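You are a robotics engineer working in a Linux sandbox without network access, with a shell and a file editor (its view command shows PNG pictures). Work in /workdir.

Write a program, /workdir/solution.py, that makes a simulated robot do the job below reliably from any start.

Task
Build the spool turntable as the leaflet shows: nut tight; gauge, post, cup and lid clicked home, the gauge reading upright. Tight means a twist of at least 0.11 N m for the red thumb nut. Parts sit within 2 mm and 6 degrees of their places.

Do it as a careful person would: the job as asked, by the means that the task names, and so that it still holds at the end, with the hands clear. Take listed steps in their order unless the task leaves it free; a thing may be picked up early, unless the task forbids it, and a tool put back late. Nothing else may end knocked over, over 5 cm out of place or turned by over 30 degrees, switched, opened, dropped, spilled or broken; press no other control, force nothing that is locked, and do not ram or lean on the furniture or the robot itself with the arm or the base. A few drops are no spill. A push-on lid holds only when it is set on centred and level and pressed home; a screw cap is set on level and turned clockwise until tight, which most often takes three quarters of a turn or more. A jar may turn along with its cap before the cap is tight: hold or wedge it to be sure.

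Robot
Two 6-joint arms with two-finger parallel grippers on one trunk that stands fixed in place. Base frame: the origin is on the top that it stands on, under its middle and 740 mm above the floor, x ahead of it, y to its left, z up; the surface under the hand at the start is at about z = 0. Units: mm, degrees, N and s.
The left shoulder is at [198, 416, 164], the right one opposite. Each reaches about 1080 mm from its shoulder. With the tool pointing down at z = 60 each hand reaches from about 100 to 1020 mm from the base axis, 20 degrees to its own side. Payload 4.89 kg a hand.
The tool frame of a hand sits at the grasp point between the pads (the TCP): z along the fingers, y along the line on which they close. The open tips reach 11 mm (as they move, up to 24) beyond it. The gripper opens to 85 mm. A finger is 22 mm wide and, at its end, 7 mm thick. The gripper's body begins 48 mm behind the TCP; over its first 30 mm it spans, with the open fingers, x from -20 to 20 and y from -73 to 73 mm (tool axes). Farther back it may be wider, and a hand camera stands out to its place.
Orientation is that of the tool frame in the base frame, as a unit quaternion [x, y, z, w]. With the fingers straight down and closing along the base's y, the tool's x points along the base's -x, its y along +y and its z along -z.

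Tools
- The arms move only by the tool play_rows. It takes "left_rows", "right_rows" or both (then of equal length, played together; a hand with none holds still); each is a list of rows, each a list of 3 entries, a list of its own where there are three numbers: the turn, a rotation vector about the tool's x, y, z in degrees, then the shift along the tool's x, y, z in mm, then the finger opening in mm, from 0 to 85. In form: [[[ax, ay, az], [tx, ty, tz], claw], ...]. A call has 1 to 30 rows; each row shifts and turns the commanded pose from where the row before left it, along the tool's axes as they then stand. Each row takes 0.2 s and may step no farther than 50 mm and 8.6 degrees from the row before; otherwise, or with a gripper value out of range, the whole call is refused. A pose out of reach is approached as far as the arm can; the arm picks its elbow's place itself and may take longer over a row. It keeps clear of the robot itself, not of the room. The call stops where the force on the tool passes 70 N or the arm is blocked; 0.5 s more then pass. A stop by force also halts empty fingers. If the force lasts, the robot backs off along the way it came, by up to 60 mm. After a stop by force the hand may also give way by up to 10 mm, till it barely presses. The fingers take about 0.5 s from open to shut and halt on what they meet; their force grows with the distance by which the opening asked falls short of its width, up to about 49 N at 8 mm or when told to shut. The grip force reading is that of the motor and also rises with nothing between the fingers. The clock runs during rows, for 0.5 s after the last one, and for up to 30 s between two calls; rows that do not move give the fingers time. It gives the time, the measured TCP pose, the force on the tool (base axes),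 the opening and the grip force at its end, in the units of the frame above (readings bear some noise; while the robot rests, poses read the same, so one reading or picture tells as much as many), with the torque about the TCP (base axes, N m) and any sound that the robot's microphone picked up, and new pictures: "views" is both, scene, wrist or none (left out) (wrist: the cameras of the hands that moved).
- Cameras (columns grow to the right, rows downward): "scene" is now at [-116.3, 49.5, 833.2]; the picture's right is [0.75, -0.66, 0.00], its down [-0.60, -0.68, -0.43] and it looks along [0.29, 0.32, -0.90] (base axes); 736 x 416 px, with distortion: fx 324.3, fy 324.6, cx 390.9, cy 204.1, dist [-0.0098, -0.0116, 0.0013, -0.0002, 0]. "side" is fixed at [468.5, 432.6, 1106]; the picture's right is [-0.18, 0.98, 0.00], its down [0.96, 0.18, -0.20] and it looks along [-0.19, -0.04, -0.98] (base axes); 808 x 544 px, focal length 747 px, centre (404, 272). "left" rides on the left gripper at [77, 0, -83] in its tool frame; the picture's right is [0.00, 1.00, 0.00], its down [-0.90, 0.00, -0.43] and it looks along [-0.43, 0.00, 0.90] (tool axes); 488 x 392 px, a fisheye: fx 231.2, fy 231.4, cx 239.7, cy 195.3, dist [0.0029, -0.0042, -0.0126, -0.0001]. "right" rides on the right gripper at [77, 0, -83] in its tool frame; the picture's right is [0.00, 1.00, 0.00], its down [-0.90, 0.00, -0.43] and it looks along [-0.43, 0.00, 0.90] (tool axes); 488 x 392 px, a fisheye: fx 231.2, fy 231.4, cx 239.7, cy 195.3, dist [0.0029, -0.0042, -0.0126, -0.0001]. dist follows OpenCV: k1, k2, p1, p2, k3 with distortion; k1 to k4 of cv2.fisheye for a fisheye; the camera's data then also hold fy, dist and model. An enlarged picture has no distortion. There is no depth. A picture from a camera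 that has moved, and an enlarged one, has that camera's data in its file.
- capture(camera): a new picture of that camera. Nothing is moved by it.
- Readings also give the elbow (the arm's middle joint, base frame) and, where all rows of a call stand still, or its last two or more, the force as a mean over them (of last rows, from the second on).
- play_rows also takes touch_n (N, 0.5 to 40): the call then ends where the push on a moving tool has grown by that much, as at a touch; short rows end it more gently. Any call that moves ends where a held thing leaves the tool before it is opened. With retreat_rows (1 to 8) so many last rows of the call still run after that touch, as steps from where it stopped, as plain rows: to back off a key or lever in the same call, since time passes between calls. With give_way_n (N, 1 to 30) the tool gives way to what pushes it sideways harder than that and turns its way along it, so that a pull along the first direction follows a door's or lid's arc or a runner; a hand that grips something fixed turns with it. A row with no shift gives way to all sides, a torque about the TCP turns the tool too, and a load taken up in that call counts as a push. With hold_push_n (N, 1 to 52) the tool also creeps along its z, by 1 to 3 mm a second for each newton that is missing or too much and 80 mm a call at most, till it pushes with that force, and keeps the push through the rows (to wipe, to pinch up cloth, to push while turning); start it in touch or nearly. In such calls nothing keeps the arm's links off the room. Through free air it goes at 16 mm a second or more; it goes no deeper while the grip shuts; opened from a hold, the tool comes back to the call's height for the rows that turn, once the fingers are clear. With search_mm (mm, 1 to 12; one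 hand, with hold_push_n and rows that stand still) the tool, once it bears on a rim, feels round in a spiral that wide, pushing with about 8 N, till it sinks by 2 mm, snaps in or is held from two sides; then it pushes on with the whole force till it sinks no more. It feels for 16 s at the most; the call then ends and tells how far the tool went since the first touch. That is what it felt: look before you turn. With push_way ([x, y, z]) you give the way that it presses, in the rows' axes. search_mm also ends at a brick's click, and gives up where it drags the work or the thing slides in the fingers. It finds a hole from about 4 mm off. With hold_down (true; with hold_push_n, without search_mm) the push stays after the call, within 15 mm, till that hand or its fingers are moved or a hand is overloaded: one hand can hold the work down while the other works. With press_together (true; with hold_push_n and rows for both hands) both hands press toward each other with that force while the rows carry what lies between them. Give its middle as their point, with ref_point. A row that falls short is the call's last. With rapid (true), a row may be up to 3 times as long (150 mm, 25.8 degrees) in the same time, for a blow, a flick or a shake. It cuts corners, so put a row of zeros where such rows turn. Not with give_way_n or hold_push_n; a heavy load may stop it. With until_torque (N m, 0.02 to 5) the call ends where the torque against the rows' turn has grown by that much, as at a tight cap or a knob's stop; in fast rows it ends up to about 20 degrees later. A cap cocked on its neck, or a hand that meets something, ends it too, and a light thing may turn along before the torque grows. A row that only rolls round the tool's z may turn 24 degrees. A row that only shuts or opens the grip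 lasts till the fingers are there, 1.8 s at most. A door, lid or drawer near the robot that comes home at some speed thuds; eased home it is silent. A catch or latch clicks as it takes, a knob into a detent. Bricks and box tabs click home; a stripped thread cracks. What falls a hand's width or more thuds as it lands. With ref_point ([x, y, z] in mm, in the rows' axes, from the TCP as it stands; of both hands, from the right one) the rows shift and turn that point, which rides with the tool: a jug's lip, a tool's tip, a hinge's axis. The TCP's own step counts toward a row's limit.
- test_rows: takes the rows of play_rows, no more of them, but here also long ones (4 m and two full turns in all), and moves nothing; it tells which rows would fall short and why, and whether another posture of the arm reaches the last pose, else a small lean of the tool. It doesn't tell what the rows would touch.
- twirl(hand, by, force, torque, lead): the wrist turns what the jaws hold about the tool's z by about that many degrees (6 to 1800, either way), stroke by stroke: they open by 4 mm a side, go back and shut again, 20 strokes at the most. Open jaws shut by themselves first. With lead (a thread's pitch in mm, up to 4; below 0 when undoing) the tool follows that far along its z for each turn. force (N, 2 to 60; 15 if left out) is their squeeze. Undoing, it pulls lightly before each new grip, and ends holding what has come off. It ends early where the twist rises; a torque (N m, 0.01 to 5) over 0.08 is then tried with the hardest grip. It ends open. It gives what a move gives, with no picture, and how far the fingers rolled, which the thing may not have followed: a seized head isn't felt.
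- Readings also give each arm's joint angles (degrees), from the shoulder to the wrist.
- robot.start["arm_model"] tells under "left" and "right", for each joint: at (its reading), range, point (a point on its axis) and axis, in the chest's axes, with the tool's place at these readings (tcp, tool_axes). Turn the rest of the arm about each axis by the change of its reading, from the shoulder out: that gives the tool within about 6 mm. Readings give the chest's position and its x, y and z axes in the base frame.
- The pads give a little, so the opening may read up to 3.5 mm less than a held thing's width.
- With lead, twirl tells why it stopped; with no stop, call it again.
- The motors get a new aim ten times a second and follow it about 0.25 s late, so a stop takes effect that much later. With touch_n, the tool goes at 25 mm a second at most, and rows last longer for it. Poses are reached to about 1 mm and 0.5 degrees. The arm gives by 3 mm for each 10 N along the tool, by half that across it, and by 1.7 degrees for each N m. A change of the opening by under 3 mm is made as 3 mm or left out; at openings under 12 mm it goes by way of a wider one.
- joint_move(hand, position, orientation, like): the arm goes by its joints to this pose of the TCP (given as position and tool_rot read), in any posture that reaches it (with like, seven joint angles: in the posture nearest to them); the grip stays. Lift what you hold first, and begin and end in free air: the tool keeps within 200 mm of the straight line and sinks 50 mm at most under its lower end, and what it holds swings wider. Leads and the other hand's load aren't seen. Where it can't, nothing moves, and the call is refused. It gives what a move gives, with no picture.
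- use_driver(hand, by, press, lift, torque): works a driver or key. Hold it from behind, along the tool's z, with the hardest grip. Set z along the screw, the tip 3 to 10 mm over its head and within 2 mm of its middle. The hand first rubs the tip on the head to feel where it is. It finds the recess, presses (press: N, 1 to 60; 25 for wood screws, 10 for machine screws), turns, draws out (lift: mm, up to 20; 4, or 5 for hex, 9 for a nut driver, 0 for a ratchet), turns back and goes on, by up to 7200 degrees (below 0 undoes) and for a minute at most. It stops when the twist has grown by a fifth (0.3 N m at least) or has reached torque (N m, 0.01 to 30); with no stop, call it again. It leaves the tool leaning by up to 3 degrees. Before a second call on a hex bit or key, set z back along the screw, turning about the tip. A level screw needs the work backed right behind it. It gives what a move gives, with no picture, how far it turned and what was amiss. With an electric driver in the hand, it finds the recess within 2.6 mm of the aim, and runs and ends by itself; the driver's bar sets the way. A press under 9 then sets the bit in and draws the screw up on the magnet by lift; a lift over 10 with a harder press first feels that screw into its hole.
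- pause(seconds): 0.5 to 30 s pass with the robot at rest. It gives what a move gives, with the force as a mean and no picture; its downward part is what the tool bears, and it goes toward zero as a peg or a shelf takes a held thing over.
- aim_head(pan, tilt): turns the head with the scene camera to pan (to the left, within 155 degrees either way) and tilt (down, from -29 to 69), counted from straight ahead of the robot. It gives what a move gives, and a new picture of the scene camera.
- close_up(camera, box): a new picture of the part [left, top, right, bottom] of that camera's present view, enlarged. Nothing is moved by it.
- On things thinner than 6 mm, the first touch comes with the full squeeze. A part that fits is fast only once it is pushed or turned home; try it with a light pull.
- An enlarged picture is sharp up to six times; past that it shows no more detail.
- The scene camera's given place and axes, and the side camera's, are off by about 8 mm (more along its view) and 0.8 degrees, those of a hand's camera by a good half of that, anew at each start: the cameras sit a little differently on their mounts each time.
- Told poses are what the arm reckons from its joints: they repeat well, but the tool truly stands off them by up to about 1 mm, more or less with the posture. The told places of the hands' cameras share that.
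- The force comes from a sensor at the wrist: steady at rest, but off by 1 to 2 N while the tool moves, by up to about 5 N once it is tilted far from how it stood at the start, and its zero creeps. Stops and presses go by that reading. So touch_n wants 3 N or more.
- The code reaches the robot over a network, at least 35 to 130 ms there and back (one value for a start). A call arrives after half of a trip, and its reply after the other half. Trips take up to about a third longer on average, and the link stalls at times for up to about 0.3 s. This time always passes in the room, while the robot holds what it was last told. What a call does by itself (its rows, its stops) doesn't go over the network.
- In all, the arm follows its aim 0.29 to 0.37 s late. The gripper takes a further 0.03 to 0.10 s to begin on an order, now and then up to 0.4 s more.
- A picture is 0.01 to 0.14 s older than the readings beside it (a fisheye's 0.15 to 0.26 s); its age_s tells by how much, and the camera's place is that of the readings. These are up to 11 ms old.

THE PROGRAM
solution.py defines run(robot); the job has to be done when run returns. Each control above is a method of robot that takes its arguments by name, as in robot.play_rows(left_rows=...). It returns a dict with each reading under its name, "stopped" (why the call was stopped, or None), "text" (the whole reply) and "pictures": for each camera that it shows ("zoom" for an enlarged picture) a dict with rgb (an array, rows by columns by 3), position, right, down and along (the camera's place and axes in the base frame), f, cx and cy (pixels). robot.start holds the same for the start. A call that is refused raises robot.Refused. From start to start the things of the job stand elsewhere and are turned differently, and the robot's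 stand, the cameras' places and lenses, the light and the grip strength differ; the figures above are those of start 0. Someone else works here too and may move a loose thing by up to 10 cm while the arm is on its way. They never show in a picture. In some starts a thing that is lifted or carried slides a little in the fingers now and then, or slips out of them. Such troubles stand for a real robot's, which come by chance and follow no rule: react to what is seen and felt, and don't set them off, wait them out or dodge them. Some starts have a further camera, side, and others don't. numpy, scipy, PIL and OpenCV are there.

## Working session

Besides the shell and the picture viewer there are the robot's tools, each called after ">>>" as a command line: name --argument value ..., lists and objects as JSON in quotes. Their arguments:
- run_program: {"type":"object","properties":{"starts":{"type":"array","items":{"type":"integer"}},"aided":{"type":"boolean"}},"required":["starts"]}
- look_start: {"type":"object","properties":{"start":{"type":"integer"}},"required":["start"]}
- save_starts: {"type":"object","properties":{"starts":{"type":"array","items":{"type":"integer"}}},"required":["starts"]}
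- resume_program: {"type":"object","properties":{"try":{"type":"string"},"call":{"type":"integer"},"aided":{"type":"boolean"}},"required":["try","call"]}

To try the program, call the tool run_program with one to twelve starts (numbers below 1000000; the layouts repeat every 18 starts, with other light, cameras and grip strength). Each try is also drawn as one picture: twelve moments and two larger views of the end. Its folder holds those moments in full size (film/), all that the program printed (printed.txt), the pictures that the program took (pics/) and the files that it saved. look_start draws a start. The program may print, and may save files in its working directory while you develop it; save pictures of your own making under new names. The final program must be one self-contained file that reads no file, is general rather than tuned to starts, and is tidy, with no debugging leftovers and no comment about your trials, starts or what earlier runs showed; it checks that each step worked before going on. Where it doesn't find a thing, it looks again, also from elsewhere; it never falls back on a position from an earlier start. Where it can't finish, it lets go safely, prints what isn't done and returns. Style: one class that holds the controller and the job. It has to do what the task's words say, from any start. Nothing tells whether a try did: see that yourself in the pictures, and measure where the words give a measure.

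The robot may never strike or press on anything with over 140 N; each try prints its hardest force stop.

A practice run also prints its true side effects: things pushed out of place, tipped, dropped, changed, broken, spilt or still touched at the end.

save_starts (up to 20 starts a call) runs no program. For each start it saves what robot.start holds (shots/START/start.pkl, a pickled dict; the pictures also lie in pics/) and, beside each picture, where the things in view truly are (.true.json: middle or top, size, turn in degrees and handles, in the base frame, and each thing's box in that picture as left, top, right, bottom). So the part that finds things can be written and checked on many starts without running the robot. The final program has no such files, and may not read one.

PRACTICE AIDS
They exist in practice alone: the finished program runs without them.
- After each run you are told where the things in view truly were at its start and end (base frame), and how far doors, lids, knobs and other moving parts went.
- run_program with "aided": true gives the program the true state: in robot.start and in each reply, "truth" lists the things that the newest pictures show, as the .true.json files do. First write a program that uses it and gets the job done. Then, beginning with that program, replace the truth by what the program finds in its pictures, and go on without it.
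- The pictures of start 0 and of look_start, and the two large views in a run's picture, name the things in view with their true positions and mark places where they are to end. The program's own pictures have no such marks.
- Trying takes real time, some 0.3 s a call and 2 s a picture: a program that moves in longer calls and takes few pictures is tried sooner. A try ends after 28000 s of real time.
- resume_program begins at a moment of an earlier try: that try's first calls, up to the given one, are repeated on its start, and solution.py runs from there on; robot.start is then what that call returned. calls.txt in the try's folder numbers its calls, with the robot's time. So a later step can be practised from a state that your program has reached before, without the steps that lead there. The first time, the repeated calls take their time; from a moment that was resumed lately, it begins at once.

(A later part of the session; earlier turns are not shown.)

```bash
cd /workdir/dev; cat > ep.py <<'E'
import glob,os,cv2,numpy as np
rows=[]
for s,n in((167,294),(168,249),(168,569),(169,671),(175,644)):
    P=sorted(glob.glob(f'/workdir/runs/063_start{s}/pics/*.png'),key=lambda p:int(os.path.basename(p).split('_')[0]))
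    k=next(i for i,p in enumerate(P) if int(os.path.basename(p).split('_')[0])>=n)
    T=[]
    for i in range(k-9,k+9):
        if i<len(P):
            t=cv2.resize(cv2.imread(P[i]),(190,160),interpolation=cv2.INTER_AREA); cv2.putText(t,f'{s} '+os.path.basename(P[i])[:5],(3,14),0,0.45,(0,255,255),1)
        else: t=np.zeros((160,190,3),'u1')
        T.append(t)
    rows+=[np.hstack(T[:9]),np.pad(np.hstack(T[9:]),((0,10),(0,0),(0,0)))]
cv2.imwrite('/tmp/ep.png',np.vstack(rows))
E
python3 ep.py
```

```text
(no output)
```

View /tmp/ep.png

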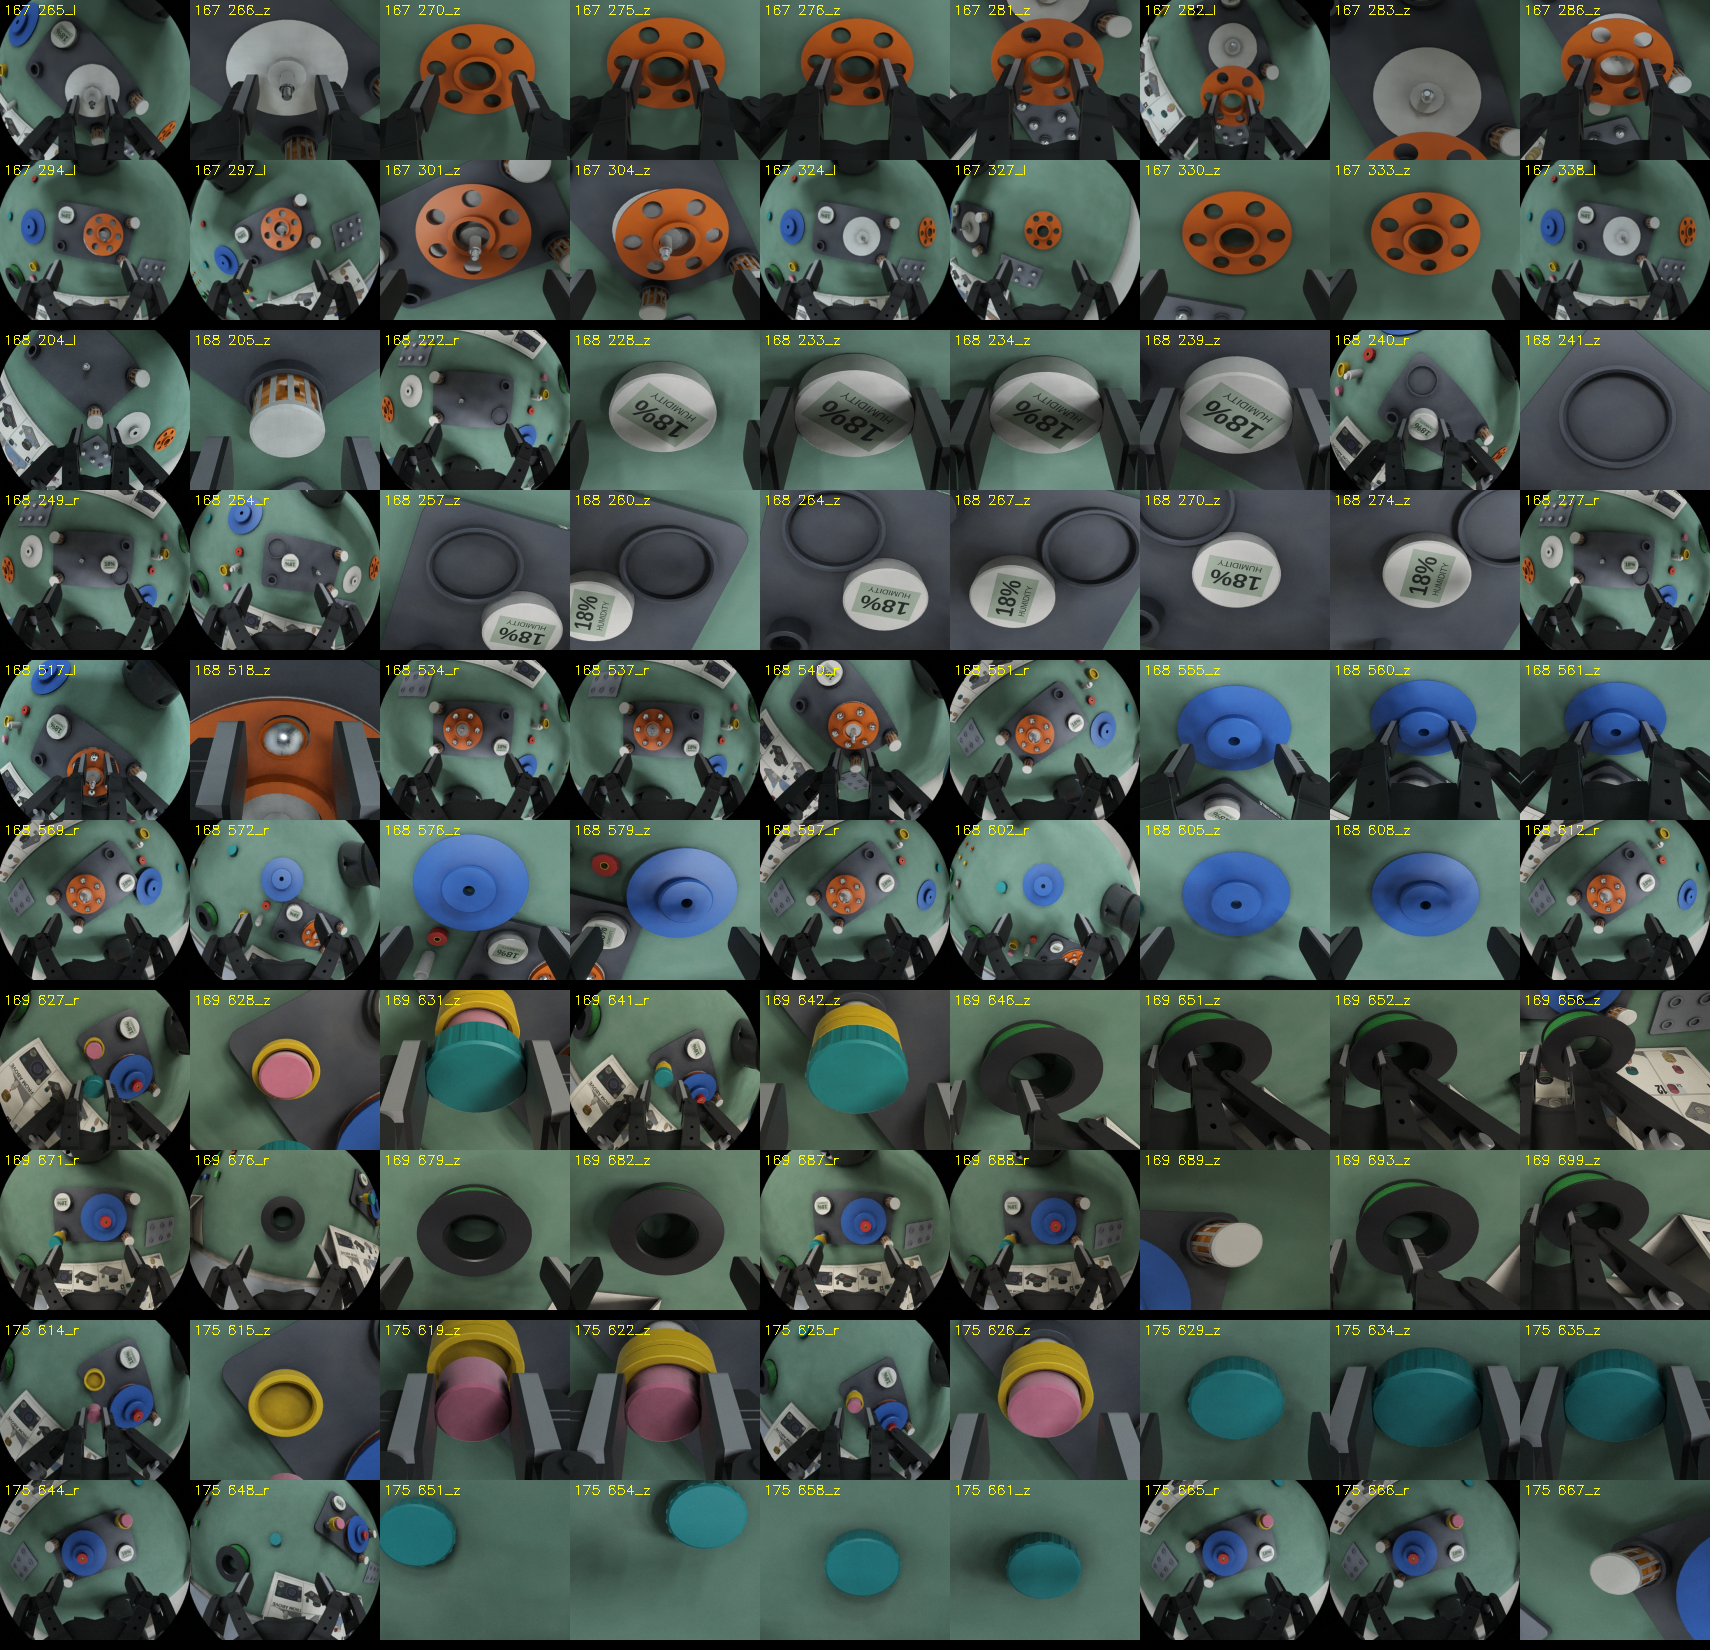

